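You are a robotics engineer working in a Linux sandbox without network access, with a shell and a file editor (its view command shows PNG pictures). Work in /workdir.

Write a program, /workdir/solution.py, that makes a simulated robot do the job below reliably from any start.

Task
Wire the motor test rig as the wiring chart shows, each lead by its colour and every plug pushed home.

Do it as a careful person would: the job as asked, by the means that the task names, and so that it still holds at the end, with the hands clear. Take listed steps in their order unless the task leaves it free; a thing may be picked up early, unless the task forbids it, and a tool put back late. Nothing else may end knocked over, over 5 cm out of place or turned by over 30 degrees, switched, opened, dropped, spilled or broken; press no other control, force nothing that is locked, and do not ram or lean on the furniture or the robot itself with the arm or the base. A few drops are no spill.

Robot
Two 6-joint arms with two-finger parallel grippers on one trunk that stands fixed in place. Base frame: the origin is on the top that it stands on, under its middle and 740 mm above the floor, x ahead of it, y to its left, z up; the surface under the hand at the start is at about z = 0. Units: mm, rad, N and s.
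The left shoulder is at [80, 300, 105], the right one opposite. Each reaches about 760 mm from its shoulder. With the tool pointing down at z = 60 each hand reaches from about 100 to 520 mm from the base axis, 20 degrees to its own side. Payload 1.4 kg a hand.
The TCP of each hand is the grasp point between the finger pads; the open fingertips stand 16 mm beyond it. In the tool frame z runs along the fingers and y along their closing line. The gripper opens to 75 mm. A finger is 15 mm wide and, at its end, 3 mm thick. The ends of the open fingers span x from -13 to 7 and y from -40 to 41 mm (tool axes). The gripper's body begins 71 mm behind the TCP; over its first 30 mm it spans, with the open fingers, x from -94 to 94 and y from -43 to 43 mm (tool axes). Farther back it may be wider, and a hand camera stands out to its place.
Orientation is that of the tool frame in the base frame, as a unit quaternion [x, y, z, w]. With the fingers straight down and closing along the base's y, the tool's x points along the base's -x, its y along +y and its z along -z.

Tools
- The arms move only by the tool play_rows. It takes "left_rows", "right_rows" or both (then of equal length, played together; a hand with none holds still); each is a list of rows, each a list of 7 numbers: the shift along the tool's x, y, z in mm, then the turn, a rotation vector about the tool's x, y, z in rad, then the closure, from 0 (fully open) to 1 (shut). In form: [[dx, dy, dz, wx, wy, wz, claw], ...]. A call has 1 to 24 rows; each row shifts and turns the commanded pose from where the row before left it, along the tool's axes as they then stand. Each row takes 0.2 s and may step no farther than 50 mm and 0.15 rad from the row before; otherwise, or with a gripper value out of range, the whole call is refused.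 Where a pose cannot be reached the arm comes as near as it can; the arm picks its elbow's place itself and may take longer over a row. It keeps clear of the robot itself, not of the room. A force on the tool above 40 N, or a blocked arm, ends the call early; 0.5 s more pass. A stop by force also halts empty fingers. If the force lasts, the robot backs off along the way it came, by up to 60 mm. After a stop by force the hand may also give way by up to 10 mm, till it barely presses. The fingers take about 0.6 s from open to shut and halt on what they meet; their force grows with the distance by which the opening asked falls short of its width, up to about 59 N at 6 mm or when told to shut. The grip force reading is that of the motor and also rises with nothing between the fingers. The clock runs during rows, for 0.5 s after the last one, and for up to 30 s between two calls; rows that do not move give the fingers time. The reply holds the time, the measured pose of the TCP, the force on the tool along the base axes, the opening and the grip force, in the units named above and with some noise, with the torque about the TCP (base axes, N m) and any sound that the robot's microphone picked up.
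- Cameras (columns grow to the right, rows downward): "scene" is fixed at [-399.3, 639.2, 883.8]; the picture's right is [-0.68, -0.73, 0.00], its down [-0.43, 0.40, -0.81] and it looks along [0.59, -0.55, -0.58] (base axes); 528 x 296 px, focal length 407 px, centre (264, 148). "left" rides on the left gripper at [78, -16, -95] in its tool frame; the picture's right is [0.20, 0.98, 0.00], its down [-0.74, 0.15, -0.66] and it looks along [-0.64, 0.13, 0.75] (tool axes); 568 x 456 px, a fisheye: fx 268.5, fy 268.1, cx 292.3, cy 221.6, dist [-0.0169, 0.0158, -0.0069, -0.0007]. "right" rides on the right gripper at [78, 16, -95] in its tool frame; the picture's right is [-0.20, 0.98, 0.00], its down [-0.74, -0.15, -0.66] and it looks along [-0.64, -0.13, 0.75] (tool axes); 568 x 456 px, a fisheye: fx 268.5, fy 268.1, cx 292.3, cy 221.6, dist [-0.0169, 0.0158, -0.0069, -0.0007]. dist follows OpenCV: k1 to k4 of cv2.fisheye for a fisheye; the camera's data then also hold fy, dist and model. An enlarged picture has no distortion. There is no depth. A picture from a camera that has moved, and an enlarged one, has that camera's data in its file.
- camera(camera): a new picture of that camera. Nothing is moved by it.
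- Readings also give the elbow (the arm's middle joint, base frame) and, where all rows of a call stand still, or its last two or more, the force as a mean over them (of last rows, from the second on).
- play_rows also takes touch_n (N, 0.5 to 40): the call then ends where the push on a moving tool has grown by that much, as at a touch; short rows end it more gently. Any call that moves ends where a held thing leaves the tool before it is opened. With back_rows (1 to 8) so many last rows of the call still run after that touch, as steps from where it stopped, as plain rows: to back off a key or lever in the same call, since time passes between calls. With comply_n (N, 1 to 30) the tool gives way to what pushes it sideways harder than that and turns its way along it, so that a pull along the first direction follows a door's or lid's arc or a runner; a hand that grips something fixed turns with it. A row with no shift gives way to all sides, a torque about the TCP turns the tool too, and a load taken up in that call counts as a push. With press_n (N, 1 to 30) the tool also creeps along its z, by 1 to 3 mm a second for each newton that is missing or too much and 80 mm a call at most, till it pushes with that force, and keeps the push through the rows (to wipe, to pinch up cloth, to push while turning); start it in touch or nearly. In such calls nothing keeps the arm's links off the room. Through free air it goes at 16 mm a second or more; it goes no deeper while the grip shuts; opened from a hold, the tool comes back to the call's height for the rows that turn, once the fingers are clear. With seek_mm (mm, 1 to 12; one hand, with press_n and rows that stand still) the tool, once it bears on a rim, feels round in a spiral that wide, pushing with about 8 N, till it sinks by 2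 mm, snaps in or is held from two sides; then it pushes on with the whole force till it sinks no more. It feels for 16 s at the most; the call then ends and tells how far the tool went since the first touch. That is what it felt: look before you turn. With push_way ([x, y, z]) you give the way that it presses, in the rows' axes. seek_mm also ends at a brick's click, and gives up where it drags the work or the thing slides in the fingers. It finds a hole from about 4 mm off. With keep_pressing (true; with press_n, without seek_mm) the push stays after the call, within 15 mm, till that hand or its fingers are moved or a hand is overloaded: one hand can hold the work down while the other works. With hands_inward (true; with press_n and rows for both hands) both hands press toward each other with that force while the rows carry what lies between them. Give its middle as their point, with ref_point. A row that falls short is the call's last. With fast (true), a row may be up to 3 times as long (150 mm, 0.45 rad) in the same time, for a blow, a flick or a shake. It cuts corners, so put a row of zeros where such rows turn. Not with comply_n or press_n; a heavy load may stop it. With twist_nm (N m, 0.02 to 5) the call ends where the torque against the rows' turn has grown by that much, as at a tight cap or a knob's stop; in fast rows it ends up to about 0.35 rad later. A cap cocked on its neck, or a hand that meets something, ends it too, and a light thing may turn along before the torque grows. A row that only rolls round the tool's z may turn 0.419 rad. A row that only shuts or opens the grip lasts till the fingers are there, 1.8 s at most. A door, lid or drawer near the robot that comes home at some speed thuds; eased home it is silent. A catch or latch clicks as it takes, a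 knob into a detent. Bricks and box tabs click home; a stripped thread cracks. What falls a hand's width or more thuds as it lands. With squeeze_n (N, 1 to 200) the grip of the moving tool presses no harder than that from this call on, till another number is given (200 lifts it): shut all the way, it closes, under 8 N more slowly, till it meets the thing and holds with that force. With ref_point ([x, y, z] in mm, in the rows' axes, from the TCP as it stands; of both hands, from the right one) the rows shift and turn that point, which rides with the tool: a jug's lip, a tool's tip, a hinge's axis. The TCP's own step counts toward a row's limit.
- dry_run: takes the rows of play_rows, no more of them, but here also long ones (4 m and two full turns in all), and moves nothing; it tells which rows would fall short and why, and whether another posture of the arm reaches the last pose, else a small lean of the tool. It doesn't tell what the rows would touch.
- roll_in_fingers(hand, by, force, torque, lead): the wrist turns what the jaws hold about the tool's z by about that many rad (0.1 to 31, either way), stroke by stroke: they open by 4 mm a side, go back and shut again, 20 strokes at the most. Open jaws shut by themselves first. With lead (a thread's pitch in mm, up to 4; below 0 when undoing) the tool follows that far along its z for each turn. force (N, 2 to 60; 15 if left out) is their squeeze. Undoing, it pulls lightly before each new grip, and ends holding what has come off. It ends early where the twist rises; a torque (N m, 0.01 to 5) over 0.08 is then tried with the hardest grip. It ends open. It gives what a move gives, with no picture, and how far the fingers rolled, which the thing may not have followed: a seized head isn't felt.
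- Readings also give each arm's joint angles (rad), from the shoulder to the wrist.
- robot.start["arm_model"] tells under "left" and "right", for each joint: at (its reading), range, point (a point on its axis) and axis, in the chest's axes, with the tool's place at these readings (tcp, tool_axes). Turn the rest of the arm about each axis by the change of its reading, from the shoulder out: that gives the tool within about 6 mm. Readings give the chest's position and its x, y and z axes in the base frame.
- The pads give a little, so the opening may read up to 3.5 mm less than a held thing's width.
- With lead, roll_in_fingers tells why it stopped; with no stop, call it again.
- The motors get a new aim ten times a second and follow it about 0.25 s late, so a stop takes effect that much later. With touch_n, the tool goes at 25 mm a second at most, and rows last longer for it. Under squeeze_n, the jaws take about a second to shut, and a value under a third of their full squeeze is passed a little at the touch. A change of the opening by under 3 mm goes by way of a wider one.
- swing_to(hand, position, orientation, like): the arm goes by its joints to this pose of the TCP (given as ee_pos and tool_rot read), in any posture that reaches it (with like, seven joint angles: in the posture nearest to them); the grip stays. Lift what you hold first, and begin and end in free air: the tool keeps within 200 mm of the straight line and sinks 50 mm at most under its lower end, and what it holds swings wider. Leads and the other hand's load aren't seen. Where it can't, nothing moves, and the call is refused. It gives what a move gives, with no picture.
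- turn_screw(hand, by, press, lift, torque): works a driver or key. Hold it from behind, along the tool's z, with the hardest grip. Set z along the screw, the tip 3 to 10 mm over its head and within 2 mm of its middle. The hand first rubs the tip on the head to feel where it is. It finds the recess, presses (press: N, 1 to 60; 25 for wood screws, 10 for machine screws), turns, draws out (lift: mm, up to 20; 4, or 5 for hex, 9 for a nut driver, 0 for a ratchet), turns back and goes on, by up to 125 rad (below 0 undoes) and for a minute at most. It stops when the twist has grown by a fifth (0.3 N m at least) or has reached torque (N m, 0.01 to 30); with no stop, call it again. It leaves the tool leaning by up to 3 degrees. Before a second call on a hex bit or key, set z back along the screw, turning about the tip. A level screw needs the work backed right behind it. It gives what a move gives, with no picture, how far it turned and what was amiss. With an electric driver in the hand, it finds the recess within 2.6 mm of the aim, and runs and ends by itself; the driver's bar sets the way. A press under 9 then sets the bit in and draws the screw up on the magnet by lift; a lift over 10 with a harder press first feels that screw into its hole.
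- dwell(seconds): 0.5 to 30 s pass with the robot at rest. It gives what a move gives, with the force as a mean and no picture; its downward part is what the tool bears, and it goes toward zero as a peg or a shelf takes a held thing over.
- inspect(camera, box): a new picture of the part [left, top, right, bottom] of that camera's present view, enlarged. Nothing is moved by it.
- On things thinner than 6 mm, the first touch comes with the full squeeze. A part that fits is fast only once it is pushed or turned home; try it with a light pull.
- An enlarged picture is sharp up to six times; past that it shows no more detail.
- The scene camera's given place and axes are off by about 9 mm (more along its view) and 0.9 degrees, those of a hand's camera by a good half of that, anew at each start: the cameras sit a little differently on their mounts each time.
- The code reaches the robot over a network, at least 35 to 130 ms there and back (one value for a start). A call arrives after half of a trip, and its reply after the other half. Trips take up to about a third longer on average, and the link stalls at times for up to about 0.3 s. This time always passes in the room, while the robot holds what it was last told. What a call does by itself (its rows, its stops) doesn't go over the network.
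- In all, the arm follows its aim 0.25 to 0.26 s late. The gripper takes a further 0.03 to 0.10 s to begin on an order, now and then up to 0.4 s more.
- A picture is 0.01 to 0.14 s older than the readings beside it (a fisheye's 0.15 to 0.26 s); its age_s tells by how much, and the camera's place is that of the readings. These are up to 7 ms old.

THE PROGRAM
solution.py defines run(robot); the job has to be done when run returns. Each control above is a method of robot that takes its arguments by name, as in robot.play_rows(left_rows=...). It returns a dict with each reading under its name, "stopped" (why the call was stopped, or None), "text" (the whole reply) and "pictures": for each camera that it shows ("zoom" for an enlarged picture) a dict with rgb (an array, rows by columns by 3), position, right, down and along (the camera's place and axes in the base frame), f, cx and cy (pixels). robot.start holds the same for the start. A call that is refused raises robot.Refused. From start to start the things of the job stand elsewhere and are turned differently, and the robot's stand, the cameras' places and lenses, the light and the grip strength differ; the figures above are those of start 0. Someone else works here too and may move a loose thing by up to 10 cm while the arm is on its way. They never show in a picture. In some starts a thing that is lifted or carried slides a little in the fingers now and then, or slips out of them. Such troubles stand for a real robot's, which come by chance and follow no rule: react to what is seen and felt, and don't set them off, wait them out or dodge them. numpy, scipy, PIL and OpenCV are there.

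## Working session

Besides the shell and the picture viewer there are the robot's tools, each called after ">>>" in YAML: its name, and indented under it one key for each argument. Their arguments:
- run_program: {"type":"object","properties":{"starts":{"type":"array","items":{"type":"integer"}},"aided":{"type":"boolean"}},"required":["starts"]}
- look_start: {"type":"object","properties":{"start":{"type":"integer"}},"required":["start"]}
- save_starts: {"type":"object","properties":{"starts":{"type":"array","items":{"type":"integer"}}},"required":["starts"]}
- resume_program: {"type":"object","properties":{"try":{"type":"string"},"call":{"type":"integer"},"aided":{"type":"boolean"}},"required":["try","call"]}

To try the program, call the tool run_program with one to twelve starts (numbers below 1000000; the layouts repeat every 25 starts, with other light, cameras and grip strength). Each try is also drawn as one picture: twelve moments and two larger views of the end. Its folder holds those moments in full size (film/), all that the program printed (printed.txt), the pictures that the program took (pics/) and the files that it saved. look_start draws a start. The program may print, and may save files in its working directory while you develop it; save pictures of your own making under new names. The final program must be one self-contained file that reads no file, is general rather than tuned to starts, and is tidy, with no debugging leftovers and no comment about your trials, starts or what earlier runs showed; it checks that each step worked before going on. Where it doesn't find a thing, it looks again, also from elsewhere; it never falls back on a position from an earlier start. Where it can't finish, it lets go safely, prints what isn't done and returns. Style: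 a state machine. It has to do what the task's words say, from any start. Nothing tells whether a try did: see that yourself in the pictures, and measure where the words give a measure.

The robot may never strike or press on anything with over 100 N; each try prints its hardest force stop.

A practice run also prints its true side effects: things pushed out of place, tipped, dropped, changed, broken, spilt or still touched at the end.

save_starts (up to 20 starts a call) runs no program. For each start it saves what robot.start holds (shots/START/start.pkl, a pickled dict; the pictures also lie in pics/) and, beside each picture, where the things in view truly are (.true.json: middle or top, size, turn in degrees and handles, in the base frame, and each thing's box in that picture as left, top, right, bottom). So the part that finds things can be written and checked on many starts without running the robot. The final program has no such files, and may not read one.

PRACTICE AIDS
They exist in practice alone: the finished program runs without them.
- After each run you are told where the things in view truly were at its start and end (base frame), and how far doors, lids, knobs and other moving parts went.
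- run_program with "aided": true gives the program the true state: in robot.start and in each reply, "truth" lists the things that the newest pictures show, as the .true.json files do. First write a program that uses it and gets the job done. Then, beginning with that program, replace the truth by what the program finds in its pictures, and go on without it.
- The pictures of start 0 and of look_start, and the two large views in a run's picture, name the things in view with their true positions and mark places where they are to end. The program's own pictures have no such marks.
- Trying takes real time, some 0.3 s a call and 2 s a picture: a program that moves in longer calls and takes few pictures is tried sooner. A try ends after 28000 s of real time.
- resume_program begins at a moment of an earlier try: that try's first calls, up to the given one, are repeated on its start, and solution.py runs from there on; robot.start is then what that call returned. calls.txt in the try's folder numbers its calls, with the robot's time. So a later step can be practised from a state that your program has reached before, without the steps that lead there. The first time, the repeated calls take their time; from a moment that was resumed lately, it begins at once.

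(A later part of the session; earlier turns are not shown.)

```bash
cd /workdir; sed -n '420,560p' src/g_job.py; cat src/e_arm.py
```

```text
            arm.correct(ready * self.held.inv(), most=50)
        return self.put_back if miss > 4 or not self.holding else self.push

    def push(self):
        """Feeds the pin in and pushes harder by steps till the plug clicks."""
        arm, pin = self.arm, self.plug.shape.pin
        home = seated_pose(self.jack, self.roll).shifted((0, *PECKS[self.pecks])) * self.held.inv()
        arm.correct(home.shifted((3 - pin) * X), step=4, most=50)
        if self.press(home, self.plug.shape, (2, 4, 7, 10, 13, 16, 19, 22)):
            return self.release
        self.pecks += 1
        if not self.bring(seated_pose(self.jack, self.roll).shifted(-(pin + 12) * X), staged_pose(self.jack, self.roll)):
            return self.let_go
        return self.check_grip if self.pecks < len(PECKS) else self.set_down

    def release(self):
        """Lets go of the seated plug."""
        self.held = None
        self.loose[self.plug.colour].remove(self.plug)
        self.seated.add(self.jack)
        self.leave_seated()
        if self.gap_at(self.jack) is None:
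            self.seated.remove(self.jack)
        return self.look_again

    def push_again(self):
        """Takes hold of a plug that stands out of its jack and pushes it home."""
        self.tries[self.jack, "again"] += 1
        if home := self.take_seated():
            self.press(home, shape_of(LEAD_OF[self.jack]), (7, 11, 16, 20))
        self.leave_seated()
        return self.inspect

    def unplug(self):
        """Draws out a plug that keeps the fingers from one that lies under it."""
        self.tries[self.jack, "out"] += 1
        self.plug, self.gap = self.seated_plug(self.jack), self.visit(self.jack)
        arm, home = self.arm, self.gap is not None and self.take_seated()
        for force in (5, 9, 13, 17, 21, 25) if home else ():
            arm.bear(home.shifted(-3 * X), -force * X, jack_point(self.jack))
            note(self, "pull", force, home.minus(arm.tool) * (1, 1, 1, 57, 57, 57), arm.heard)  # dev
            if home.p[0] - arm.tool.p[0] > FLEX * force + 2.5:
                self.held, self.way = home.inv() * seated_pose(self.jack, self.roll), Grasp(0, home, True, False)
                self.taken_at = lying(-70, self.plug.middle[1], 0, self.plug.shape)
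                self.seated.remove(self.jack)
                self.loose[self.plug.colour].append(self.plug)
                out = self.bring(seated_pose(self.jack, self.roll).shifted(-24 * X), seated_pose(self.jack).shifted((-55, 0, 20)))
                arm.heard.discard("pop")
                return self.set_down if out else self.put_back
        self.leave_seated()
        return self.look_again

    def set_down(self):
        """Lays the plug on a free spot, straight and near its jack, to be taken anew."""
        arm, here = self.arm, self.arm.tool * self.held
        self.tries[self.plug.colour, "laid"] += 1
        for cost, spot in self.free_spots(self.plug):
            for share in (0, 0.4, 0.7, 1):
                goal = Pose(spot.p, turn(share * here.heading * Z) @ (np.eye(3) if self.way.on_body else turn(-here.heading * Z) @ here.R))
                tool = goal * self.held.inv()
                tool = tool.shifted((1.5 - tool(FINGERTIP)[2]) * Z) if not self.way.on_body or tool(FINGERTIP)[2] < 1.5 else tool
                if tool(CAMERA_HOUSING)[:, 2].min() > 5 and clearance(tool, self.seated) > 3 and arm.reaches(tool, tool.shifted(60 * Z)):
                    goal = tool * self.held
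                    note(self, "spot", round(cost, 1), goal.p, share)  # dev
                    if not self.bring(goal.shifted(65 * Z), goal.shifted(14 * Z)):
                        return self.put_back
                    self.look()
                    arm.correct(tool, step=5)
                    self.plug.pose = goal
                    return self.let_go
        return self.put_back

    def put_back(self):
        """Takes the plug, if it is still held, back to where it lay."""
        if self.holding:
            here = self.arm.tool * self.held
            self.bring(Pose((*self.taken_at.p[:2], max(here.p[2], self.taken_at.p[2] + 2)), self.taken_at.R), self.taken_at.shifted(2 * Z))
        return self.let_go

    def let_go(self):
        self.held = None
        self.arm.let_loose(OPENING)
        return self.look_again

    def look_again(self):
        """Whatever was touched may have moved the rest."""
        self.forget_scenes()
        self.checked = set()
        self.crossed = {pair: value for pair, value in self.crossed.items() if not self.plug or self.plug.colour not in pair}
        places = [plug.middle[1] for plug in self.all_loose]
        if len(self.seated) == len(JACKS) or "pop" in self.arm.heard:
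            self.arm.heard.discard("pop")
            return self.inspect
        if not places:
            return self.search
        self.look_next_at(min(places, key=lambda y: abs(y - self.arm.tool.p[1])))
        return self.overview

    def inspect(self):
        """Looks at every plug that is in."""
        for jack in sorted(self.seated - self.checked, key=lambda jack: -self.arm.side * jack_point(jack)[1]):
            self.jack, self.gap = jack, self.visit(jack)
            if self.gap is None:
                self.seated.remove(jack)
            elif self.gap <= HOME_GAP:
                self.checked.add(jack)
            elif self.tries[jack, "again"] < 3:
                return self.push_again
        return self.search if len(self.seated) < len(JACKS) else None

    # ------------------------------------------------------------ the end

    def withdraw(self):
        """Leaves the hands empty and clear."""
        if self.held:
            self.put_back()
            self.let_go()
        self.employ(None)

    def report(self):
        for jack, colour in LEAD_OF.items():
            if jack not in self.seated:
                print(f"Not done: the {colour} lead is not in {jack}.")
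            elif jack not in self.checked:
                print(f"Not done: the {colour} plug in {jack} was not seen to be home.")


def run(robot):
    Job(robot).run()


# ---------------------------------------------------------------- one arm

FULL_OPENING = 75.0
SLOW = 12  # mm a row: a stop by force then comes well under 100 N
FINGER = [np.array(part, float) for part in (  # convex parts of the finger on +y, when shut, in the tool frame
    [(7, 0, 16), (7, 3.4, 16), (-1, 0, 14.5), (-1, 3, 14.5), (-9, 0, 7), (-22, 0, -9), (-22, 6, -9), (7, 0, -9), (7, 8, -9)],
    [(-22, 0, -9), (-22, 6, -9), (7, 0, -9), (7, 8, -9), (8, 25.5, -54), (8, 25.5, -75), (8, 0, -75), (-65, 0, -75), (-50, 25, -75)])]
FINGERTIP = np.array([6, 1.7, 16])
PALM = np.array([(x, y, z) for x in (0, -90) for y in (-62, 62) for z in (-70, -135)], float)
CAMERA_HOUSING = np.array([(x, y, z) for x in (40, 94) for y in (-40, 40) for z in (-75, -125)], float)
STIFFNESS = np.array([300, 330, 330, 11, 11, 11]) * 1000.0  # of the joints, N mm per rad
FLEX = 0.33  # mm per newton by which the readings run ahead of a hand that pushes
SOUNDS = ("snap", "pop")  # of a plug that goes home, and of one that comes out


def hand_parts(opening):
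    return [(part + opening / 2 * Y) * (1, side, 1) for part in FINGER for side in (-1, 1)] + [PALM]


def extent(nudge):
    """The size of a nudge in mm, its turn counted at the length of the hand."""
    return max(np.linalg.norm(nudge[:3]), 170 * np.linalg.norm(nudge[3:]))


def limited(nudge, most):
    return nudge / max(1, extent(nudge) / most)


class Arm:
    """Moves one hand in the rig frame and takes its pictures."""

    def __init__(self, robot, hand):
        self.robot, self.hand, self.reply = robot, hand, robot.start
        self.side = 1 if hand == "left" else -1
        chain = Chain(robot.start["arm_model"][hand], np.array(robot.start["chest position"], float))
        self.model = HandModel(chain, self.read.inv() * View(robot.start["pictures"][hand]).as_read)
        self.command = self.read  # where the rows have sent the hand
        self.slack = np.zeros(6)  # how far the command is kept beyond its aim, against friction, sag and load
        self.unsure = False  # whether a stop has moved the command since the hand last stood free
        self.closure = 0.0
        self.table = None  # the bare table's tint in this hand's pictures
        self.heard = set()

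    def reading(self, name):
        return self.reply[f"{self.hand}_{name}"]

    @property
    def read(self):
        return Pose(self.reading("ee_pos"), Rotation.from_quat(self.reading("tool_rot")).as_matrix())

    @property
    def q(self):
        return np.array(self.reading("joint angles"), float)[self.model.chain.joints]

    @property
    def width(self):
        return self.reading("gripper_width")

    @property
    def tool(self):
        return self.model.tool(self.read, self.q)

    @property
    def lag(self):
        """How far the hand trails its command: about 3 mm for each newton that holds it back."""
        return self.command.minus(self.read)

    def reaches(self, *goals, margin=0.04):
        return all(self.model.reading_for(goal, margin=margin)[2] < 1 for goal in goals)

    def steer(self, *aims, step=35, rest=1):
        """Sends the hand through these poses of the base frame.  Tells whether it got there without a stop."""
        rows = []
        for aim in aims:
            way = aim.nudged(self.slack).minus(self.command)
            count = max(1, int(np.ceil(max(np.linalg.norm(way[:3]) / step, np.linalg.norm(way[3:]) / 0.13))))
            for _ in range(count):
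                rows.append(np.r_[way[:3] @ self.command.R, way[3:] @ self.command.R] / count)
                self.command = self.command.nudged(way / count)
        rows = [[float(v) for v in (*row, self.closure)] for row in rows + [np.zeros(6)] * rest]
        for first in range(0, len(rows), 24):
            self.reply = self.robot.play_rows(**{f"{self.hand}_rows": rows[first:first + 24]})
            self.heard |= {sound for line in self.reply["text"].splitlines() for sound in SOUNDS
                           if line.startswith("heard") and sound in line}
            if self.reply["stopped"] or "out of reach" in self.reply["text"]:  # either moves the command to the hand
                self.stand_free()
                self.unsure = True
                return False
        return True

    def stand_free(self):
        """Takes the command to be where the hand is."""
        self.command, self.slack, self.unsure = self.read, np.zeros(6), False

    def fly(self, aim):
        """Goes through free air to a pose of the base frame.  Tells whether it got near."""
        for _ in range(3):
            self.slack = np.zeros(6)
            self.steer(aim)
            if not self.reply["stopped"]:
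                self.stand_free()
            if extent(aim.minus(self.read)) < 15:
                return True
        return False

    def hover(self, pose):
        """Goes to a place to look from, leaning forward if need be, or as near as the arm comes with ease."""
        for lean in range(0, 31, 6):
            aim, q, short = self.model.reading_for(pose * Pose(R=turn(-np.radians(lean) * Y)), margin=0.1)
            if short < 1:
                return self.fly(aim)
        return self.fly(self.model.chain.forward(q)[0])

    def move(self, *goals, **pace):
        """Goes through these tool poses in straight lines.  If the arm has to dodge on the way, it makes for the last anew."""
        self.slack = limited(self.slack, 6)
        aims = [self.model.reading_for(goal, self.q)[0] for goal in goals]
        return self.steer(*aims, **pace) or not self.reply["stopped"] and self.steer(aims[-1], **pace)

    def correct(self, *goals, step=SLOW, most=14):
        """Goes to tool poses nearby, making up for the hand's lag by at most so many mm."""
        self.slack = limited(self.lag, most)
        return self.steer(*(self.model.reading_for(goal, self.q)[0] for goal in goals), step=step)

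    def bear(self, goal, force, point, step=4):
        """Aims so that the soft joints, with the tool at goal, exert this force at this point."""
        reading, q, _ = self.model.reading_for(goal, self.q)
        into_base = reading.R @ goal.R.T
        pose, J = self.model.chain.forward(q)
        torques = J.T @ np.r_[into_base @ force, into_base @ np.cross(point - goal.p, force)]
        return self.steer(self.model.chain.forward(q + torques / STIFFNESS)[0] * pose.inv() * reading, step=step)

    def open_to(self, opening):
        """Sets the opening for the moves that follow."""
        self.closure = float(np.clip(1 - opening / FULL_OPENING, 0, 1))

    def grip(self, opening):
        self.open_to(opening)
        return self.steer(rest=3)

    def let_loose(self, opening):
        """Takes any load off the arm, so that the hand will not spring away, and opens."""
        if extent(self.lag) > 9:
            self.slack = np.zeros(6)
            self.steer(self.read, step=SLOW)
        self.grip(opening)

    def find_fingertips(self, views):
        """Learns the camera's seat from the open fingertips, seen against different places of the table."""
        view = views[0]
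        grey = np.max([v.image.mean(2) / np.median(v.image.mean(2)[v.clear > 0]) for v in views], 0)
        down, found = hand_pose([0, 0, 0], 0, 30).R.T @ -Z, []
        tips = [(FINGERTIP + self.width / 2 * Y) * (1, side, 1) for side in (-1, 1)]
        for tip in tips:
            guess, lower = view.pixel(self.model.seat().inv()([tip, tip + down]))
            along, per_mm = unit(lower - guess), np.linalg.norm(lower - guess)
            a, b = np.mgrid[-30:16:0.1, -22:22:0.1] * per_mm
            pixels = guess + a[..., None] * along + b[..., None] * (-along[1], along[0])
            patch = sample(grey.astype(np.float32), pixels)
            dark, light = np.percentile(patch[:200], 10), np.percentile(patch[200:], 60)
            labels = cv2.connectedComponents((patch < 0.55 * dark + 0.45 * light).astype(np.uint8))[1]
            if light < 1.5 * dark or not labels[:40].any():
                return False
            finger = labels == np.bincount(labels[:40].ravel())[1:].argmax() + 1
            last = np.flatnonzero(finger.any(1)).max()
            columns = np.flatnonzero(finger[max(0, last - 12)])
            if last > len(finger) - 5 or not 15 < np.ptp(columns) < 70:
                return False
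            found.append(pixels[last, int(round(columns.mean()))])

        def misses(d):
            return (view.pixel(self.model.seat(d).inv()(tips)) - found).ravel()

        miss, J = jacobian(misses, self.model.STEPS)
        if miss @ np.linalg.solve(J @ self.model.spread @ J.T + np.eye(4), miss) > 25:
            return False
        self.model.learn(misses, np.eye(4) / 0.5 ** 2)
        return True

    def enlarge(self, wide, point, size):
        """An enlarged picture of so many mm around a point in the camera's axes."""
        half = min(size / 2 * wide.focal[0] / np.linalg.norm(point), 200)
        rows, columns = wide.clear.shape
        u, v = np.clip(wide.pixel(point), half + 1, (columns - half - 1, rows - half - 1))
        box = [int(round(value)) for value in (u - half, v - half, u + half, v + half)]
        return View(self.robot.inspect(camera=self.hand, box=box)["pictures"]["zoom"])

    def look(self, point=None, size=70, plugs=(), afresh=False):
        """A wide picture and, with a point of the rig frame, an enlarged one.  They tell the hand where it is.

        plugs are the convex parts (rig frame) of what stands before the jacks.
        """
        into_camera, seat = (self.tool * self.model.seat()).inv(), self.model.seat().inv()
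        hand = [seat(part) for part in hand_parts(self.width)]
        views = [View(self.robot.camera(camera=self.hand)["pictures"][self.hand]).without(hand, 2.0)]
        if point is not None:
            views.append(self.enlarge(views[0], into_camera(point), size).without(hand, 0.5))
        covers = [into_camera(part) for part in plugs]
        fitting = self.model.follow([view.without(covers, 1.5) for view in views], self.q, afresh)
        tool = self.model.tool(views[0].as_read * self.model.nominal_seat.inv(), self.q)
        for view in views:
            view.camera, view.fitting = tool * self.model.seat(), fitting
        tint = table_tint(views[0])
        self.table = self.table if tint is None else tint
        if self.table is not None:
            for view in views:
                find_colours(view, self.table)
        return views
```

```bash
cd /workdir; cat src/f_plan.py
```

```text
# ---------------------------------------------------------------- planning

WIRING = {  # the chart: each lead's left and right jack
    "red": ("supply +", "controller +"), "black": ("supply -", "controller -"),
    "orange": ("tester OUT", "controller IN"), "yellow": ("controller A", "motor 1"),
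    "blue": ("controller B", "motor 3"), "green": ("controller C", "motor 2"),
}
LEAD_OF = {jack: colour for colour, jacks in WIRING.items() for jack in jacks}
OTHER_JACK = {jack: other for jacks in WIRING.values() for jack, other in (jacks, jacks[::-1])}
CABLE_LENGTH = dict.fromkeys(WIRING, 430.0) | {"orange": 310.0}
OPENING = 19.0
STUB = 60.0  # how far a seated plug and the stiff start of its cable stand out
STUCK, DETOUR = 12.0, 5.5  # the costs of a plug that lies under a seated one, and of laying one aside
RIG_BLOCKS = [((0, -last, 0), (120, -first, top)) for first, last, top, _ in BOXES] + [
    ((0, -BOARD_ENDS[1], 0), (130, -BOARD_ENDS[0], 13)),  # board
    ((15, -480, 0), (120, -90, 102)),  # knob and cooling fins
    ((8, -645, 0), (110, -575, 135)),  # motor
    ((110, -700, 0), (200, 50, 400)),  # chart
    ((-200, TRAY_EDGE + 4, 0), (0, 300, 30))]  # tray
HAND_POINTS = np.vstack([filled(part) for part in hand_parts(OPENING) + hand_parts(0)[:4] + [CAMERA_HOUSING]])
STANCES = [(abs(pitch - 33) / 10 + abs(wrap(np.radians(2 * yaw))) * 3 + 4 * (abs(yaw) > 90), pitch, yaw)
           for pitch in (33, 39, 22, 6) for yaw in (0, -15, 15, -30, 30, 180)]

Grasp = collections.namedtuple("Grasp", "cost tool on_body to_plug_in")


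class Plug:
    """A loose plug: its pose, the scene that showed it, and its cable as far as that could be followed."""

    def __init__(self, colour, pose, scene):
        self.colour, self.shape, self.pose, self.scene = colour, shape_of(colour), pose, scene
        self.line = scene.trace(colour, pose, CABLE_LENGTH[colour] / 2)

    @property
    def middle(self):
        return self.pose(-20 * X)


def seated_pose(jack, roll=0.0):
    return Pose(jack_point(jack), turn(np.radians(roll) * X))


def staged_pose(jack, roll):
    """Where a plug is held to be looked at against the bare table."""
    return Pose(jack_point(jack) + (-122, 0, 18), turn(np.radians(25) * Y) @ turn(np.radians(roll) * X))


def grip_at(handle, pitch, yaw):
    """The tool's pose with the fingertips just under this place of a lead."""
    hand = hand_pose([0, 0, 0], np.degrees(handle.heading) + yaw, pitch)
    return hand.shifted((*handle.p[:2], max(0.8, handle.p[2] - 4.7)) - hand.R @ (FINGERTIP * (1, 0, 1)))


def between_fingers(held):
    """Where a plug (tool frame) comes to lie as the fingers shut on it."""
    along, across = unit(held.R[:, 0] * (1, 0, 1)), np.sign(held.R[1, 1]) * Y
    return Pose(held.p * (1, 0, 1), np.transpose([along, across, np.cross(along, across)]))


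def slips(held):
    """The ways that a plug may have slid and turned in the fingers, as nudges, and how unlikely each is."""
    grip = held.inv()(FINGERTIP * (1, 0, 1) - 4 * Z)
    along, up, angle = np.mgrid[-3:7:3, -4:7.1:0.25, -0.56:0.57:0.0175].reshape(3, -1)
    turns = np.outer(angle, Y)
    shifts = grip - Rotation.from_rotvec(turns).apply(grip) + np.outer(along, X) + np.outer(up, Z)
    return np.c_[shifts, turns], 0.2 * np.tanh(np.linalg.norm([along / 2, up, angle / 0.06], axis=0) / 9)


def clearance(tool, seated):
    """The least distance from the hand to the rig and to the plugs in these jacks."""
    blocks = RIG_BLOCKS + [(jack_point(jack) - (STUB, 5, 6), jack_point(jack) + (0, 5, 6)) for jack in seated]
    low, high = np.array(blocks).transpose(1, 0, 2)
    points = tool(HAND_POINTS)[:, None]
    return np.linalg.norm(np.maximum(0, np.maximum(low - points, points - high)), axis=2).min()


def surroundings(plug, scene, seated):
    """Points of all the leads but this plug and the start of its cable."""
    own = np.vstack([plug.pose(np.outer(np.arange(-36, 15, 3), X)), plug.line[:12]])
    own = cKDTree(own * (1, 1, 0.6))
    clouds = [cloud[own.query(cloud * (1, 1, 0.6))[0] > 12] if colour in (plug.colour, "black") else cloud
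              for colour, cloud in scene.clouds.items()]
    stubs = [jack_point(jack) - np.outer(np.arange(STUB), X) for jack in seated]
    return np.vstack(clouds + stubs)


def hindrance(tool, half, scene, others):
    """How much other leads are in the way of the fingers as they shut on something of this half width."""
    tip, across = tool(FINGERTIP * (1, 0, 1)), tool.R[:, 1]
    a, b, up = np.meshgrid(np.arange(-4, 9, 2.0), np.arange(half + 2.5, OPENING / 2 + 3, 1.0), (1.5, 6))
    offsets = a[..., None] * np.cross(across, Z) + up[..., None] * Z
    low = sum(scene.taken(tip + offsets + side * b[..., None] * across).max(-1).mean() for side in (-1, 1))
    x, y, z = tool.inv()(others).T
    within = (x < 10) & (x > np.interp(-z, (-16, -7, 9, 75), (-3, -11, -24, -67))) & (np.abs(y) < OPENING / 2 + 2) & (z > -45)
    on_top = within & (z < 16) & (others[:, 2] > tip[2] + 8) & (others[:, 2] < tip[2] + 18) & (np.abs(y) < half)
    between = (within & (others[:, 2] >= tip[2] + 18)).sum()
    pinched = min(10, 0.3 * within.sum()) if half < 3 else 0  # fingers that shut on a cable hold all others too
    return 40 * low + min(6, 0.5 * on_top.sum()) + min(2.5, 0.05 * between) + pinched


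def way_past(tool, others, seated):
    """The sidestep with which the shut fingertips come down past the cables that hang over a grip."""
    tip = tool(FINGERTIP * (1, 0, 1) - 3 * X)
    over = others[others[:, 2] > tip[2] + 15]
    steps = [a * np.cross(tool.R[:, 1], Z) + b * tool.R[:, 1] for a in (0, -9, 9) for b in (0, -7, 7, -13, 13)]
    steps = [step for step in steps if not step.any() or clearance(tool.shifted(step + 14 * Z), seated) > 0]
    return min(steps, key=lambda step: 0.02 * np.linalg.norm(step) + np.exp(-((over - tip - step)[:, :2] ** 2).sum(1) / 30).sum())


def way_out(plug, tool, others):
    """How far to draw a gripped plug back, along the table, before nothing lies over its front."""
    x, y, z = plug.pose.inv()(others).T
    over = x[(np.abs(y) < 8) & (z > 6) & (x > (plug.pose.inv() * tool)(FINGERTIP)[0]) & (x < plug.shape.pin + 2)]
    return plug.shape.pin + 6 - np.sort(over)[2] if len(over) > 5 else 0


def way_in(arm, held, jack, seated, room=3.0):
    """How far to roll a plug held like this so that the arm can push it home, or None if it cannot."""
    for roll in (0,) if LEAD_OF[jack] == "orange" else (0, 12, 22, 32):
        home = seated_pose(jack, -arm.side * roll) * held.inv()
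        if clearance(home, set(seated) - {jack}) > room and arm.reaches(home, home.shifted(-30 * X), margin=0.07):
            return -arm.side * roll
    return None


def way_to_grasp(arm, plug, jack, seated, scene):
    """This arm's best grasp on a plug or, failing that, on its cable.  jack is where it is to go at once, if anywhere."""
    shape, others, best = plug.shape, surroundings(plug, scene, seated), None
    handles = [(0.25 * (back - 6), plug.pose * Pose((back - shape.body) * X), shape.half) for back in (6, 9, 13, 17, 21)]
    handles += [(7 + 0.2 * k, pointing(plug.line[k] - 4 * Z, plug.line[k - 1] - plug.line[k + 1]), 2.2)
                for k in range(1, min(14, len(plug.line) - 1), 2)]

    @functools.cache
    def in_reach(pitch, yaw, on_body):
        tool = grip_at(handles[0 if on_body else -1][1], pitch, yaw)
        return arm.reaches(tool, tool.shifted(50 * Z))

    for cost, handle, half, pitch, yaw in sorted(((a + b, handle, half, pitch, yaw) for a, handle, half in handles
                                                  for b, pitch, yaw in STANCES), key=lambda option: option[0]):
        if best and cost >= best.cost:
            break
        tool, on_body = grip_at(handle, pitch, yaw), half == shape.half
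        cost += hindrance(tool, half, scene, others)
        if best and cost >= best.cost or not in_reach(pitch, yaw, on_body) \
                or min(clearance(tool.shifted(up * Z), seated) for up in (0, 15, 30, 45)) < 2:
            continue
        roll = way_in(arm, between_fingers(tool.inv() * plug.pose), jack, seated, 6) if jack and on_body and abs(yaw) < 90 else None
        cost += 5 * bool(jack) if roll is None else abs(roll) / 20
        if not best or cost < best.cost:
            best = Grasp(cost, tool, on_body, roll is not None)
    return best


def crossing_signs(starts, ways, line):
    """For straight ways and each piece of a line, seen from above: the sign of their crossing with the way on top, or 0."""
    def cross(p, q):
        return p[..., 0] * q[..., 1] - p[..., 1] * q[..., 0]

    offsets, ways, pieces = line[:-1] - starts[..., None, :], ways[..., None, :], np.diff(line, axis=0)
    area = cross(ways, pieces) + 1e-9
    s, t = cross(offsets, pieces) / area, cross(offsets, ways) / area
    return np.sign(area) * ((s >= 0) & (s < 1) & (t >= 0) & (t < 1))


def weave(views, lines):
    """The sum of the signs of two leads' crossings and their number, under (upper lead, lower lead) as the pictures show."""
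    (first, a), (second, b) = lines.items()
    signs, found = crossing_signs(a[:-1], np.diff(a, axis=0), b), {pair: np.zeros(2) for pair in itertools.permutations(lines)}

    def covered(line, k, colour):
        points = np.linspace(line[max(0, k - 1)], line[min(len(line) - 1, k + 2)], 25)
        return sum(view.masks[colour][view.index(points)].sum() for view in views)

    for i, j in np.argwhere(signs):
        if covered(a, i, second) > covered(b, j, first):
            found[second, first] += -signs[i, j], 1
        else:
            found[first, second] += signs[i, j], 1
    return found


def exposure(jacks, grips, doubt=0):
    """From 0 to 1, how far plugs to be gripped at these points are out of the fingers' reach with these jacks taken."""
    aside = np.abs(grips[..., 1:2] + [JACKS[jack][0] for jack in jacks]).min(-1, initial=np.inf)
    return np.interp(aside, (20 - doubt / 2, 32 + doubt), (1, 0)) * np.interp(grips[..., 0] + doubt, (-160, -100, -70), (0, 0.2, 1))


def dragged(first, goal, second, length):
    """Roughly where the second plug of a lead comes to lie when the first is taken to goal."""
    way, side = goal - first, np.sign(second - first)[..., 1]
    toward = way[..., 1] * side
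    share = np.interp(toward, (-60, 60), (0, 1)) * np.interp(np.abs(second - first)[..., 1], (80, 200), (1, 0.2))
    ahead = share * np.maximum(0, way[..., 0] - 20) - np.interp(toward, (-230, -80), (25, 0))
    drawn = np.maximum(0, np.abs(second - goal)[..., 1] - 0.62 * length)
    return second + ahead[..., None] * X + (side * (share * np.clip(toward / 3, 0, 20) - drawn))[..., None] * Y


class Plan:
    """Weighs the orders in which the leads could be wired, one whole lead after the other.

    grips tells for each open jack where its plug would be gripped.  Those of one lead may be arrays, to weigh many
    layouts at once.  crossed tells how the leads cross, as weave does.
    """

    def __init__(self, grips, seated, crossed):
        self.grips, self.seated, self.crossed = grips, seated, crossed
        self.leads = frozenset(LEAD_OF[jack] for jack in grips)
        self.rest, self.snag = functools.cache(self.rest), functools.cache(self.snag)

    def end(self, jack):
        """Where the plug for a jack is.  One that was not seen is taken to lie by its fellow."""
        return jack_point(jack) if jack in self.seated else self.grips.get(jack, self.grips.get(OTHER_JACK[jack]))

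    def snag(self, first, second):
        """What speaks against wiring one lead while another is still loose.

        The first one's plugs pass over everything, so it comes to lie on the second wherever that leaves its loop
        and was not on top already.  The two end up linked if each then has to lie on top of the other.
        """
        left, right = (jack_point(jack)[1] for jack in WIRING[first])
        ends, jacks = [self.end(jack) for jack in WIRING[second]], [jack_point(jack) for jack in WIRING[second]]

        def before(point):
            return 1.0 * ((right < point[..., 1]) & (point[..., 1] < left))

        now, later = (before(a) * (a[..., 0] > -185) - before(b) * (b[..., 0] > -185) for a, b in (ends, jacks))
        over, count = self.crossed.get((second, first), (0, 0))
        under = now - over
        twists = (np.abs(under) + np.abs(later - under)) * (under != 0) * (under != later)
        apart = max(right - jacks[0][1], jacks[1][1] - left) > 0  # then the cables are too short to stay linked
        draped = sum(before(end) * np.interp(end[..., 0], (-220, -175, -130), (0, 2, 0)) for end in ends)
        return (8 * twists if apart else np.maximum(0, 4 * twists - 7)) + draped + 0.5 * count

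    def carry(self, jack, goal):
        """What speaks against taking a jack's plug to goal, and where that leaves the lead's other plug."""
        first, second, length = self.grips[jack], self.end(OTHER_JACK[jack]), CABLE_LENGTH[LEAD_OF[jack]]
        cost = np.linalg.norm(goal - first, axis=-1) / 300
        if OTHER_JACK[jack] not in self.grips:
            return cost + (OTHER_JACK[jack] not in self.seated) * 5, None
        apart = (goal - second)[..., 1] * np.sign(first - second)[..., 1]
        cost = cost + np.maximum(0, np.linalg.norm(goal - second, axis=-1) - 0.72 * length) / 15 + np.clip((70 - apart) / 14, 0, 8)
        return cost, dragged(first, goal, second, length)

    def taken(self, leads):
        return self.seated | {jack for jack in self.grips if LEAD_OF[jack] not in leads}

    def after(self, jack, leads):
        """The cost of wiring these leads, from the moment that this jack's plug is in the hand."""
        cost, second = self.carry(jack, jack_point(jack) - 20 * X)
        if second is not None:
            cost = cost + 0.7 * STUCK * exposure(self.taken(leads) | {jack}, second, 10)
        later = leads - {LEAD_OF[jack]}
        return cost + sum(self.snag(LEAD_OF[jack], colour) for colour in later) + self.rest(later)

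    def rest(self, leads):
        """The least cost of wiring these leads, once the others are done."""
        costs = [STUCK * exposure(self.taken(leads), grip) + self.after(jack, leads)
                 for jack, grip in self.grips.items() if LEAD_OF[jack] in leads]
        return functools.reduce(np.minimum, costs) if costs else 0

    def laid_at(self, jack, goals, lines):
        """The cost of laying a jack's plug at each of these points and wiring everything from there."""
        colour, grip, (cost, second) = LEAD_OF[jack], self.grips[jack], self.carry(jack, goals)
        grips = self.grips | {jack: goals} | ({} if second is None else {OTHER_JACK[jack]: second})
        crossed, outward = dict(self.crossed), 1 if jack == WIRING[colour][1] else -1
        for other in self.leads & set(lines) - {colour}:
            signs = outward * crossing_signs(grip, goals - grip, lines[other])
            over, count = crossed.get((colour, other), (0, 0))
            crossed[colour, other] = over + signs.sum(1), count
            cost = cost + 1.5 * np.abs(signs).sum(1)
        if OTHER_JACK[jack] in self.seated:
            cost = cost + np.maximum(0, np.linalg.norm(goals - jack_point(OTHER_JACK[jack]), axis=1) - 0.68 * CABLE_LENGTH[colour]) / 5
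        return cost + Plan(grips, self.seated, crossed).rest(self.leads)
```

```bash
cd /workdir; cat src/c_plug.py
```

```text
# ---------------------------------------------------------------- the plugs

TINTS = {  # (log R/G, log B/G) of each lead, less that of the table
    "red": (0.85, 0.17), "orange": (0.37, -0.45), "yellow": (-0.03, -0.8),
    "green": (-0.75, -0.25), "blue": (-0.6, 0.83), "black": (-0.17, 0.28),
}


class Shape:
    """A kind of plug.  Its frame sits in the body's front face, x along the pin, z up."""

    def __init__(self, section, body, pin, boot):
        self.body, self.pin, self.boot = body, pin, boot
        self.half = np.max(section)
        corners = np.c_[np.zeros(len(section)), section[np.argsort(np.arctan2(*section.T))]]
        self.rim = np.vstack([np.linspace(a, b, int(np.linalg.norm(b - a) / 0.6), False) for a, b in zip(corners, np.roll(corners, 1, 0))])
        circle = np.array([(np.cos(a), np.sin(a)) for a in np.arange(12) * np.pi / 6])
        self.parts = [np.array([(x, y, z) for x, ring in rings for y, z in ring]) for rings in (
            [(0, section), (-body, section)],
            [(-body, 4.0 * circle), (-body - boot, 3.0 * circle)],
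            [(-body - boot, 2.2 * circle), (-body - boot - 30, 6 * circle)])]


def section(half, flat):
    return np.array([(a * y, b * z) for y, z in ((half, flat), (flat, half)) for a in (-1, 1) for b in (-1, 1)])


BANANA = Shape(section(5.5, 2.28), body=25.8, pin=14.0, boot=10.0)
BLADE = Shape(section(6.0, 5.2), body=24.7, pin=7.0, boot=10.0)


def shape_of(colour):
    return BLADE if colour == "orange" else BANANA


def tint_of(rgb):
    """Log R/G, log B/G and log brightness."""
    level = np.log(rgb + 8)
    return np.stack([level[..., 0] - level[..., 1], level[..., 2] - level[..., 1], level.mean(-1)], -1)


def table_tint(view):
    """The tint of the bare table in front of the rig, or None if too little of it shows."""
    xs, ys = np.meshgrid(np.arange(-260, -15, 6.0), view.camera.p[1] + np.arange(-150, 150, 6.0))
    points = view.camera.inv()(np.c_[xs.ravel(), ys.ravel(), np.zeros(xs.size)])
    tints = tint_of(sample(view.image, view.pixel(points))[view.shows(points)])
    tints = tints[(tints[:, 0] > 0) & (tints[:, 0] < 0.45) & (tints[:, 1] < -0.05) & (tints[:, 1] > -0.6)]
    return np.median(tints, 0) if len(tints) > 60 else None


def find_colours(view, table):
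    """Marks in a picture where each lead's colour shows.  table is the tint of the bare table."""
    tint = tint_of(view.image) - table
    hue, level = tint[..., :2], tint[..., 2]
    names = [name for name in TINTS if name != "black"]
    share = hue @ unit([TINTS[name] for name in names]).T.astype(np.float32)
    vivid = (view.image / np.exp([table[0], 0, table[1]]).astype(np.float32)).std(2)
    inner = vivid > 0.5 * cv2.dilate(vivid, np.ones((5, 5)))
    masks = {name: (share.argmax(-1) == k) & (share[..., k] > (0.5 if name == "blue" else 0.4) * np.hypot(*TINTS[name]))
             for k, name in enumerate(names)}
    for name in ("orange", "yellow"):
        masks[name] &= inner
    masks["orange"] = cv2.morphologyEx(masks["orange"].astype(np.uint8), cv2.MORPH_OPEN, np.ones((2, 2)), anchor=(0, 0)) > 0
    grey, window = view.image.mean(2), np.ones((5, 5))
    darkest, lightest = cv2.erode(grey, window), cv2.dilate(grey, window)
    fringe = cv2.dilate((masks["blue"] | masks["green"]).astype(np.uint8), window) > 0
    fringe |= (grey > 0.5 * (darkest + lightest) + 3) & (level > -0.55)
    thin = (cv2.morphologyEx(level, cv2.MORPH_BLACKHAT, np.ones((7, 7))) > 0.35) & (cv2.dilate(sum(masks.values()).astype(np.uint8), np.ones((9, 9))) == 0)
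    masks["black"] = ((np.linalg.norm(hue - TINTS["black"], axis=-1) < 0.22) | thin) & (level < -0.25) & ~fringe
    view.masks = {name: cv2.GaussianBlur(mask.astype(np.float32), (0, 0), 0.6) * view.clear for name, mask in masks.items()}
    view.covered = np.minimum(1, sum(view.masks.values()) + 1 - view.clear)
    view.bare = ((np.linalg.norm(hue, axis=-1) < 0.14) & (level > -0.5)).astype(np.float32)


def lying(x, y, heading, shape):
    return Pose([x, y, shape.half], turn(heading * Z))


def outline(shape, eye):
    """Points on the plug's outline as seen from eye (plug frame): place, outward normal, tangent."""
    axes = np.linalg.svd(-(eye + shape.body / 2 * X)[None])[2]

    def flat(points):
        seen = (points - eye) @ axes.T
        return (seen[:, 1:] / np.abs(seen[:, :1]) * 100).astype(np.float32)

    hulls = [part[cv2.convexHull(flat(part), returnPoints=False)[:, 0]] for part in shape.parts]
    rims, rows = [flat(hull) for hull in hulls], []
    for k, hull in enumerate(hulls[:2]):
        for a, b in zip(hull, np.roll(hull, -1, 0)):
            tangent = unit(b - a)
            normal = unit(np.cross(tangent, a - eye))
            normal *= np.sign(normal @ (a - hull.mean(0)))
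            count = int(np.linalg.norm(np.cross(b - a, unit(a - eye))) / 0.9)
            for t in (np.arange(count) + 1) / (count + 1):
                point = a + t * (b - a)
                beside = flat((point + 0.8 * normal)[None])[0].tolist()
                if all(cv2.pointPolygonTest(rim, beside, False) < 0 for j, rim in enumerate(rims) if j != k):
                    rows.append((point, normal, tangent))
    return np.array(rows).transpose(1, 0, 2)


def match_outline(view, colour, in_camera, reach):
    """Looks up to reach mm to either side of each outline point for the end of the plug's colour."""
    points, normals, tangents = outline(shape_of(colour), in_camera.inv().p)
    pixels, normal, scale = view.across(in_camera(points), normals @ in_camera.R.T, tangents @ in_camera.R.T)
    offsets = (reach * scale + 2)[:, None] * np.linspace(-1, 1, 61)
    lines = pixels[:, None] + offsets[..., None] * normal[:, None]
    level, clear = sample(view.masks[colour], lines), sample(view.hidden(colour), lines) < 0.2
    falls = (level[:, :-1] >= 0.5) & (level[:, 1:] < 0.5) & clear[:, :-1] & clear[:, 1:]
    row, best = np.arange(len(points)), np.where(falls, np.abs(offsets[:, 1:]), np.inf).argmin(1)
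    between = (level[row, best] - 0.5) / np.maximum(level[row, best] - level[row, best + 1], 1e-6)
    found = pixels + (offsets[row, best] + between * (offsets[:, 1] - offsets[:, 0]))[:, None] * normal
    good = falls.any(1)
    return points[good], found[good], normal[good], scale[good], int(clear[:, 30].sum())


def fit_plug(sights, colour, guess, sigma, reaches=(4, 2.5, 1.5, 1.0)):
    """Fits a plug to pictures, each with its camera's pose.  sigma tells how far (plug axes) it may be from the guess.

    Gives the pose, the share of the outline in view that fits, and the number of points that do.
    """
    nudge, prior = np.zeros(6), np.diag(1 / np.square(sigma))

    def placed(d=0):
        return guess * Pose().nudged(nudge + d)

    for reach in reaches:
        matches = [match_outline(view, colour, camera.inv() * placed(), reach) for view, camera in sights]

        def misses(d):
            return np.concatenate([((view.pixel((camera.inv() * placed(d))(points)) - found) * normal).sum(1) / scale
                                   for (view, camera), (points, found, normal, scale, _) in zip(sights, matches)])

        miss, J = jacobian(misses, POSE_STEPS)
        doubt = np.hypot(0.25, 0.5 / np.concatenate([match[3] for match in matches]))
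        step = np.zeros(6)
        for slack in np.geomspace(reach, reach / 4, 6):
            weights = 1 / (1 + (miss + J @ step) ** 2 / (doubt ** 2 + slack ** 2)) ** 2 / (1.5 * doubt) ** 2
            step = np.linalg.solve(J.T @ (weights[:, None] * J) + prior, -J.T @ (weights * miss) - prior @ nudge)
        nudge = nudge + step
    fitting = int((np.abs(miss + J @ step) < 2 * doubt).sum())
    return placed(), fitting / max(1, sum(match[4] for match in matches)), fitting


def sharpest(view, camera, colour, guess, nudges, costs=0):
    """Which nudge (plug axes) lays the rims of a plug's body best on edges of the picture, and how well, from 0 to 1."""
    shape, shade, scores = shape_of(colour), np.log(view.image + 10), 0
    in_camera, turns = camera.inv() * guess, Rotation.from_rotvec(nudges[:, 3:]).as_matrix()
    up = shape.rim @ unit(in_camera.inv().p * (0, 1, 1))
    aside = np.sqrt(np.maximum(0, (shape.rim ** 2).sum(1) - up ** 2))
    for x, chosen in ((0, up > 3.5), (-shape.body, up > 3.5), (-shape.body, (up < -2.5) & (aside > 2.8))):
        rim = shape.rim[chosen]
        on, beyond = (view.pixel(in_camera((points + x * X) @ turns.transpose(0, 2, 1) + nudges[:, None, :3])) for points in (rim, 1.1 * rim))
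        step = unit(beyond - on) * 0.3 * view.focal[0] / np.linalg.norm(in_camera(x * X))
        contrast = np.tanh(np.linalg.norm(sample(shade, on + step) - sample(shade, on - step), axis=2) / 0.3)
        if x:
            contrast *= np.maximum(*(sample(view.masks[colour], on + k * step) for k in (-3, 3)))
        else:
            contrast *= 1 - np.maximum(*(sample(view.bare, on - k * step) for k in (2.5, 6)))
        shown = sample(view.clear, on + step) * sample(view.clear, on - step)
        scores = scores + (shown * contrast).sum(1) / (shown.sum(1) + 1) / 3
    best = np.argmax(scores - costs)
    return nudges[best], scores[best]


def likeness(views, colour, middles, axes):
    """How much the pictures look like a plug whose body has each of these middles and axes, from 0 to 1."""
    shape = shape_of(colour)
    end, side = shape.body / 2, shape.half
    groups = [[(a, b) for a in np.linspace(3 - end, end - 3, 5) for b in (1.8 - side, 0, side - 1.8)],
              [(a, b) for a in np.linspace(3 - end, end - 3, 4) for b in (-side - 3, side + 3)],
              [(a, b) for a in (0, 3) for b in (-3.5, -1.5, 1.5, 3.5)],
              [(-end - a, 0) for a in (6, 9, 12, 15)],
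              [(-end - a, b) for a in (12, 16) for b in (-5.5, 5.5)]]
    offsets, ends = np.concatenate(groups), np.cumsum([len(group) for group in groups])
    total, weight = 0, 0.1
    for view in views:
        sight = unit(middles - view.camera.p)
        sideways = np.cross(axes, sight)
        overhang = side * np.abs((sight * axes).sum(1)) / np.maximum(np.linalg.norm(sideways, axis=1), 0.3)
        along = np.tile(offsets[:, 0], (len(middles), 1))
        along[:, ends[1]:ends[2]] += end + 2.5 + overhang[:, None]
        points = middles[:, None] + along[..., None] * axes[:, None] + offsets[:, 1, None] * unit(sideways)[:, None]
        index = view.index(points)
        own = view.masks[colour][index]
        shown = 1 - view.covered[index] + own
        body, _, _, boot, _ = (part.mean(1) for part in np.split(np.minimum(1, own + 1 - shown), ends[:-1], axis=1))
        _, flank, front, _, waist = (part.mean(1) for part in np.split(own, ends[:-1], axis=1))
        seen = shown[:, :ends[0]].mean(1) ** 2 * ~backdrop(view, middles, colour)
        total, weight = total + seen * body * (1 - flank) * (1 - front) * (0.4 + 0.6 * boot) * (1 - 0.6 * waist), weight + seen
    return total / weight


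def backdrop(view, points, colour):
    """Whether the rig, where it shows behind these points, has this colour itself."""
    eye = view.camera.p
    behind = eye + (points - eye) * (-eye[0] / np.maximum(points[:, :1] - eye[0], 1e-3))
    alike = np.full(len(points), colour == "black")
    for first, last, _, paint in BOXES:
        alike |= (paint == colour) & (first - 40 < -behind[:, 1]) & (-behind[:, 1] < last + 40)
    return alike & (behind[:, 2] > -3)


def settle(views, colour, guess):
    """A plug's pose from pictures and the share of its outline that fits.  One that nearly lies flat is taken to."""
    shape, sights = shape_of(colour), [(view, view.camera) for view in views]
    plug, share, _ = fit_plug(sights, colour, guess, [3, 3, 3, 0.01, 0.15, 0.2], (3.5, 2, 1.2))
    if plug(-shape.body / 2 * X)[2] < shape.half + 2 and abs(plug.slope) < 0.14:
        plug, share, _ = fit_plug(sights, colour, lying(*plug.p[:2], plug.heading, shape), [2, 2, 0.1, 0.01, 0.01, 0.1], (2, 1.2))
    return plug, share


class Scene:
    """Where the leads are in space: the cells that no picture shows bare and two show in a lead's colour."""

    CELL, BARE = 2.5, 64
    AXES = np.array([turn(heading * Z) @ turn(-slope * Y) @ X for heading in np.arange(36) * np.pi / 18
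                     for slope in np.radians([0, -14, 14, -30, 30, -50, 50])])

    def __init__(self, views, low, high):
        self.views, self.clouds, self.middle = views, {}, (low[1] + high[1]) / 2
        pictures = []
        for view in views:
            code = sum(cv2.dilate((view.masks[name] > 0.4).astype(np.uint8), np.ones((3, 3))) << k for k, name in enumerate(TINTS))
            pictures.append((np.where(code, code, self.BARE) * view.clear).astype(np.uint8))
        layers = []
        for z in np.arange(low[2], high[2], self.CELL):
            cells = np.mgrid[low[0]:high[0]:self.CELL, low[1]:high[1]:self.CELL, z:z + 1].reshape(3, -1).T
            for view, picture in zip(views, pictures):
                cells = cells[picture[view.index(cells)] != self.BARE]
            layers.append(cells)
        cells = np.vstack(layers)
        codes = np.array([picture[view.index(cells)] for view, picture in zip(views, pictures)])
        for k, colour in enumerate(TINTS):
            votes = (codes >> k & 1).astype(bool)
            cloud, votes = cells[votes.sum(0) > 1], votes[:, votes.sum(0) > 1]
            merit, needed = (40.0 * votes.sum(0) - cloud[:, 2] + 100).astype(np.float32), np.zeros(len(cloud), bool)
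            for view, vote in zip(views, votes):  # a cell counts if it is the likeliest cause of some pixel
                best, index = np.zeros(view.clear.shape, np.float32), view.index(cloud)
                np.maximum.at(best, index, merit * vote)
                vote &= ~backdrop(view, cloud, colour)
                needed |= vote & (merit > cv2.dilate(best, np.ones((3, 3)))[index] - 11)
            self.clouds[colour] = cloud[needed & (votes.sum(0) > 1) & (cloud[:, 0] < -6) & (cloud[:, 1] < TRAY_EDGE)]

    def spans(self, y):
        return np.abs(y - self.middle) < 270

    def taken(self, points):
        """How surely some lead is at each of these points: no picture may show it bare."""
        return np.min([view.covered[view.index(points)] for view in self.views], 0)

    def fade(self):
        """Lets go of the pictures, but for where they show leads."""
        for view in self.views:
            view.image = view.masks = view.bare = None

    def plugs(self, colour, wanted):
        """Scores and poses of what looks like a loose plug of this colour, the best first."""
        shape, cloud, girth = shape_of(colour), self.clouds[colour], 0
        for view in self.views:
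            inside = cv2.distanceTransform((view.masks[colour] > 0.5).astype(np.uint8), cv2.DIST_L2, 3)
            width = inside[view.index(cloud)] * np.linalg.norm(cloud - view.camera.p, axis=1) / view.focal[0]
            girth = np.maximum(girth, width * ~backdrop(view, cloud, colour))
        middles = cloud[(girth > 4) & (girth < 11) & ((cloud[:, 0] < -45) | (cloud[:, 2] < 30))]
        if not len(middles):
            return []
        stout, middles = cKDTree(cloud[girth > 3]), middles[::len(middles) // 350 + 1]
        middles, axes = np.repeat(middles, len(self.AXES), 0), np.tile(self.AXES, (len(middles), 1))
        for reach in (-7, 7):
            within = stout.query(middles + reach * axes, distance_upper_bound=2.5)[0] < np.inf
            middles, axes = middles[within], axes[within]
        parts = np.array_split(np.arange(len(middles)), len(middles) // 2000 + 1)
        scores = np.concatenate([likeness(self.views, colour, middles[part], axes[part]) for part in parts])
        scores, found = scores * (1 - 0.15 * np.abs(axes[:, 2])), []
        while len(found) <= wanted and scores.max(initial=0) > 0.35 and sum(score > 0.75 for score, _ in found) < wanted:
            best = scores.argmax()
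            plug, share = settle(self.views, colour, pointing(middles[best] + shape.body / 2 * axes[best], axes[best]))
            middle = plug(-shape.body / 2 * X)
            if all(np.linalg.norm(middle - other(-shape.body / 2 * X)) > 9 for _, other in found):
                found.append((max(scores[best], *likeness(self.views, colour, middle[None], plug.R.T[:1])) * (0.5 + 0.5 * share), plug))
            scores[np.linalg.norm(middles - middles[best], axis=1) < 6] = 0
            scores[(np.abs(plug.inv()(middles) + shape.body / 2 * X) < (shape.body, shape.half + 3, 14)).all(1)] = 0
        return sorted(found, key=lambda hit: -hit[0])

    def trace(self, colour, plug, length):
        """Follows the cable from a plug for up to so many mm, in points 5 mm apart."""
        shape, cloud = shape_of(colour), self.clouds[colour]
        line, direction = [plug(-(shape.body + shape.boot) * X)], -plug.R[:, 0]
        while 5 * len(line) < length:
            offsets = (cloud - line[-1]) * (1, 1, 0.7)
            distance = np.linalg.norm(offsets, axis=1)
            ahead = offsets @ direction / np.maximum(distance, 1e-6)
            for reach, cone in ((13, 0.6), (26, 0.75), (48, 0.8)):
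                near = (distance > 5) & (distance < reach) & (ahead > cone)
                if near.sum() > 2:
                    break
            else:
                break
            pull = np.exp((ahead[near] - 1) / 0.15) @ unit(cloud[near] - line[-1])
            direction = unit(0.25 * direction + unit(pull))
            line.append(line[-1] + 5 * direction)
        return np.array(line)
```

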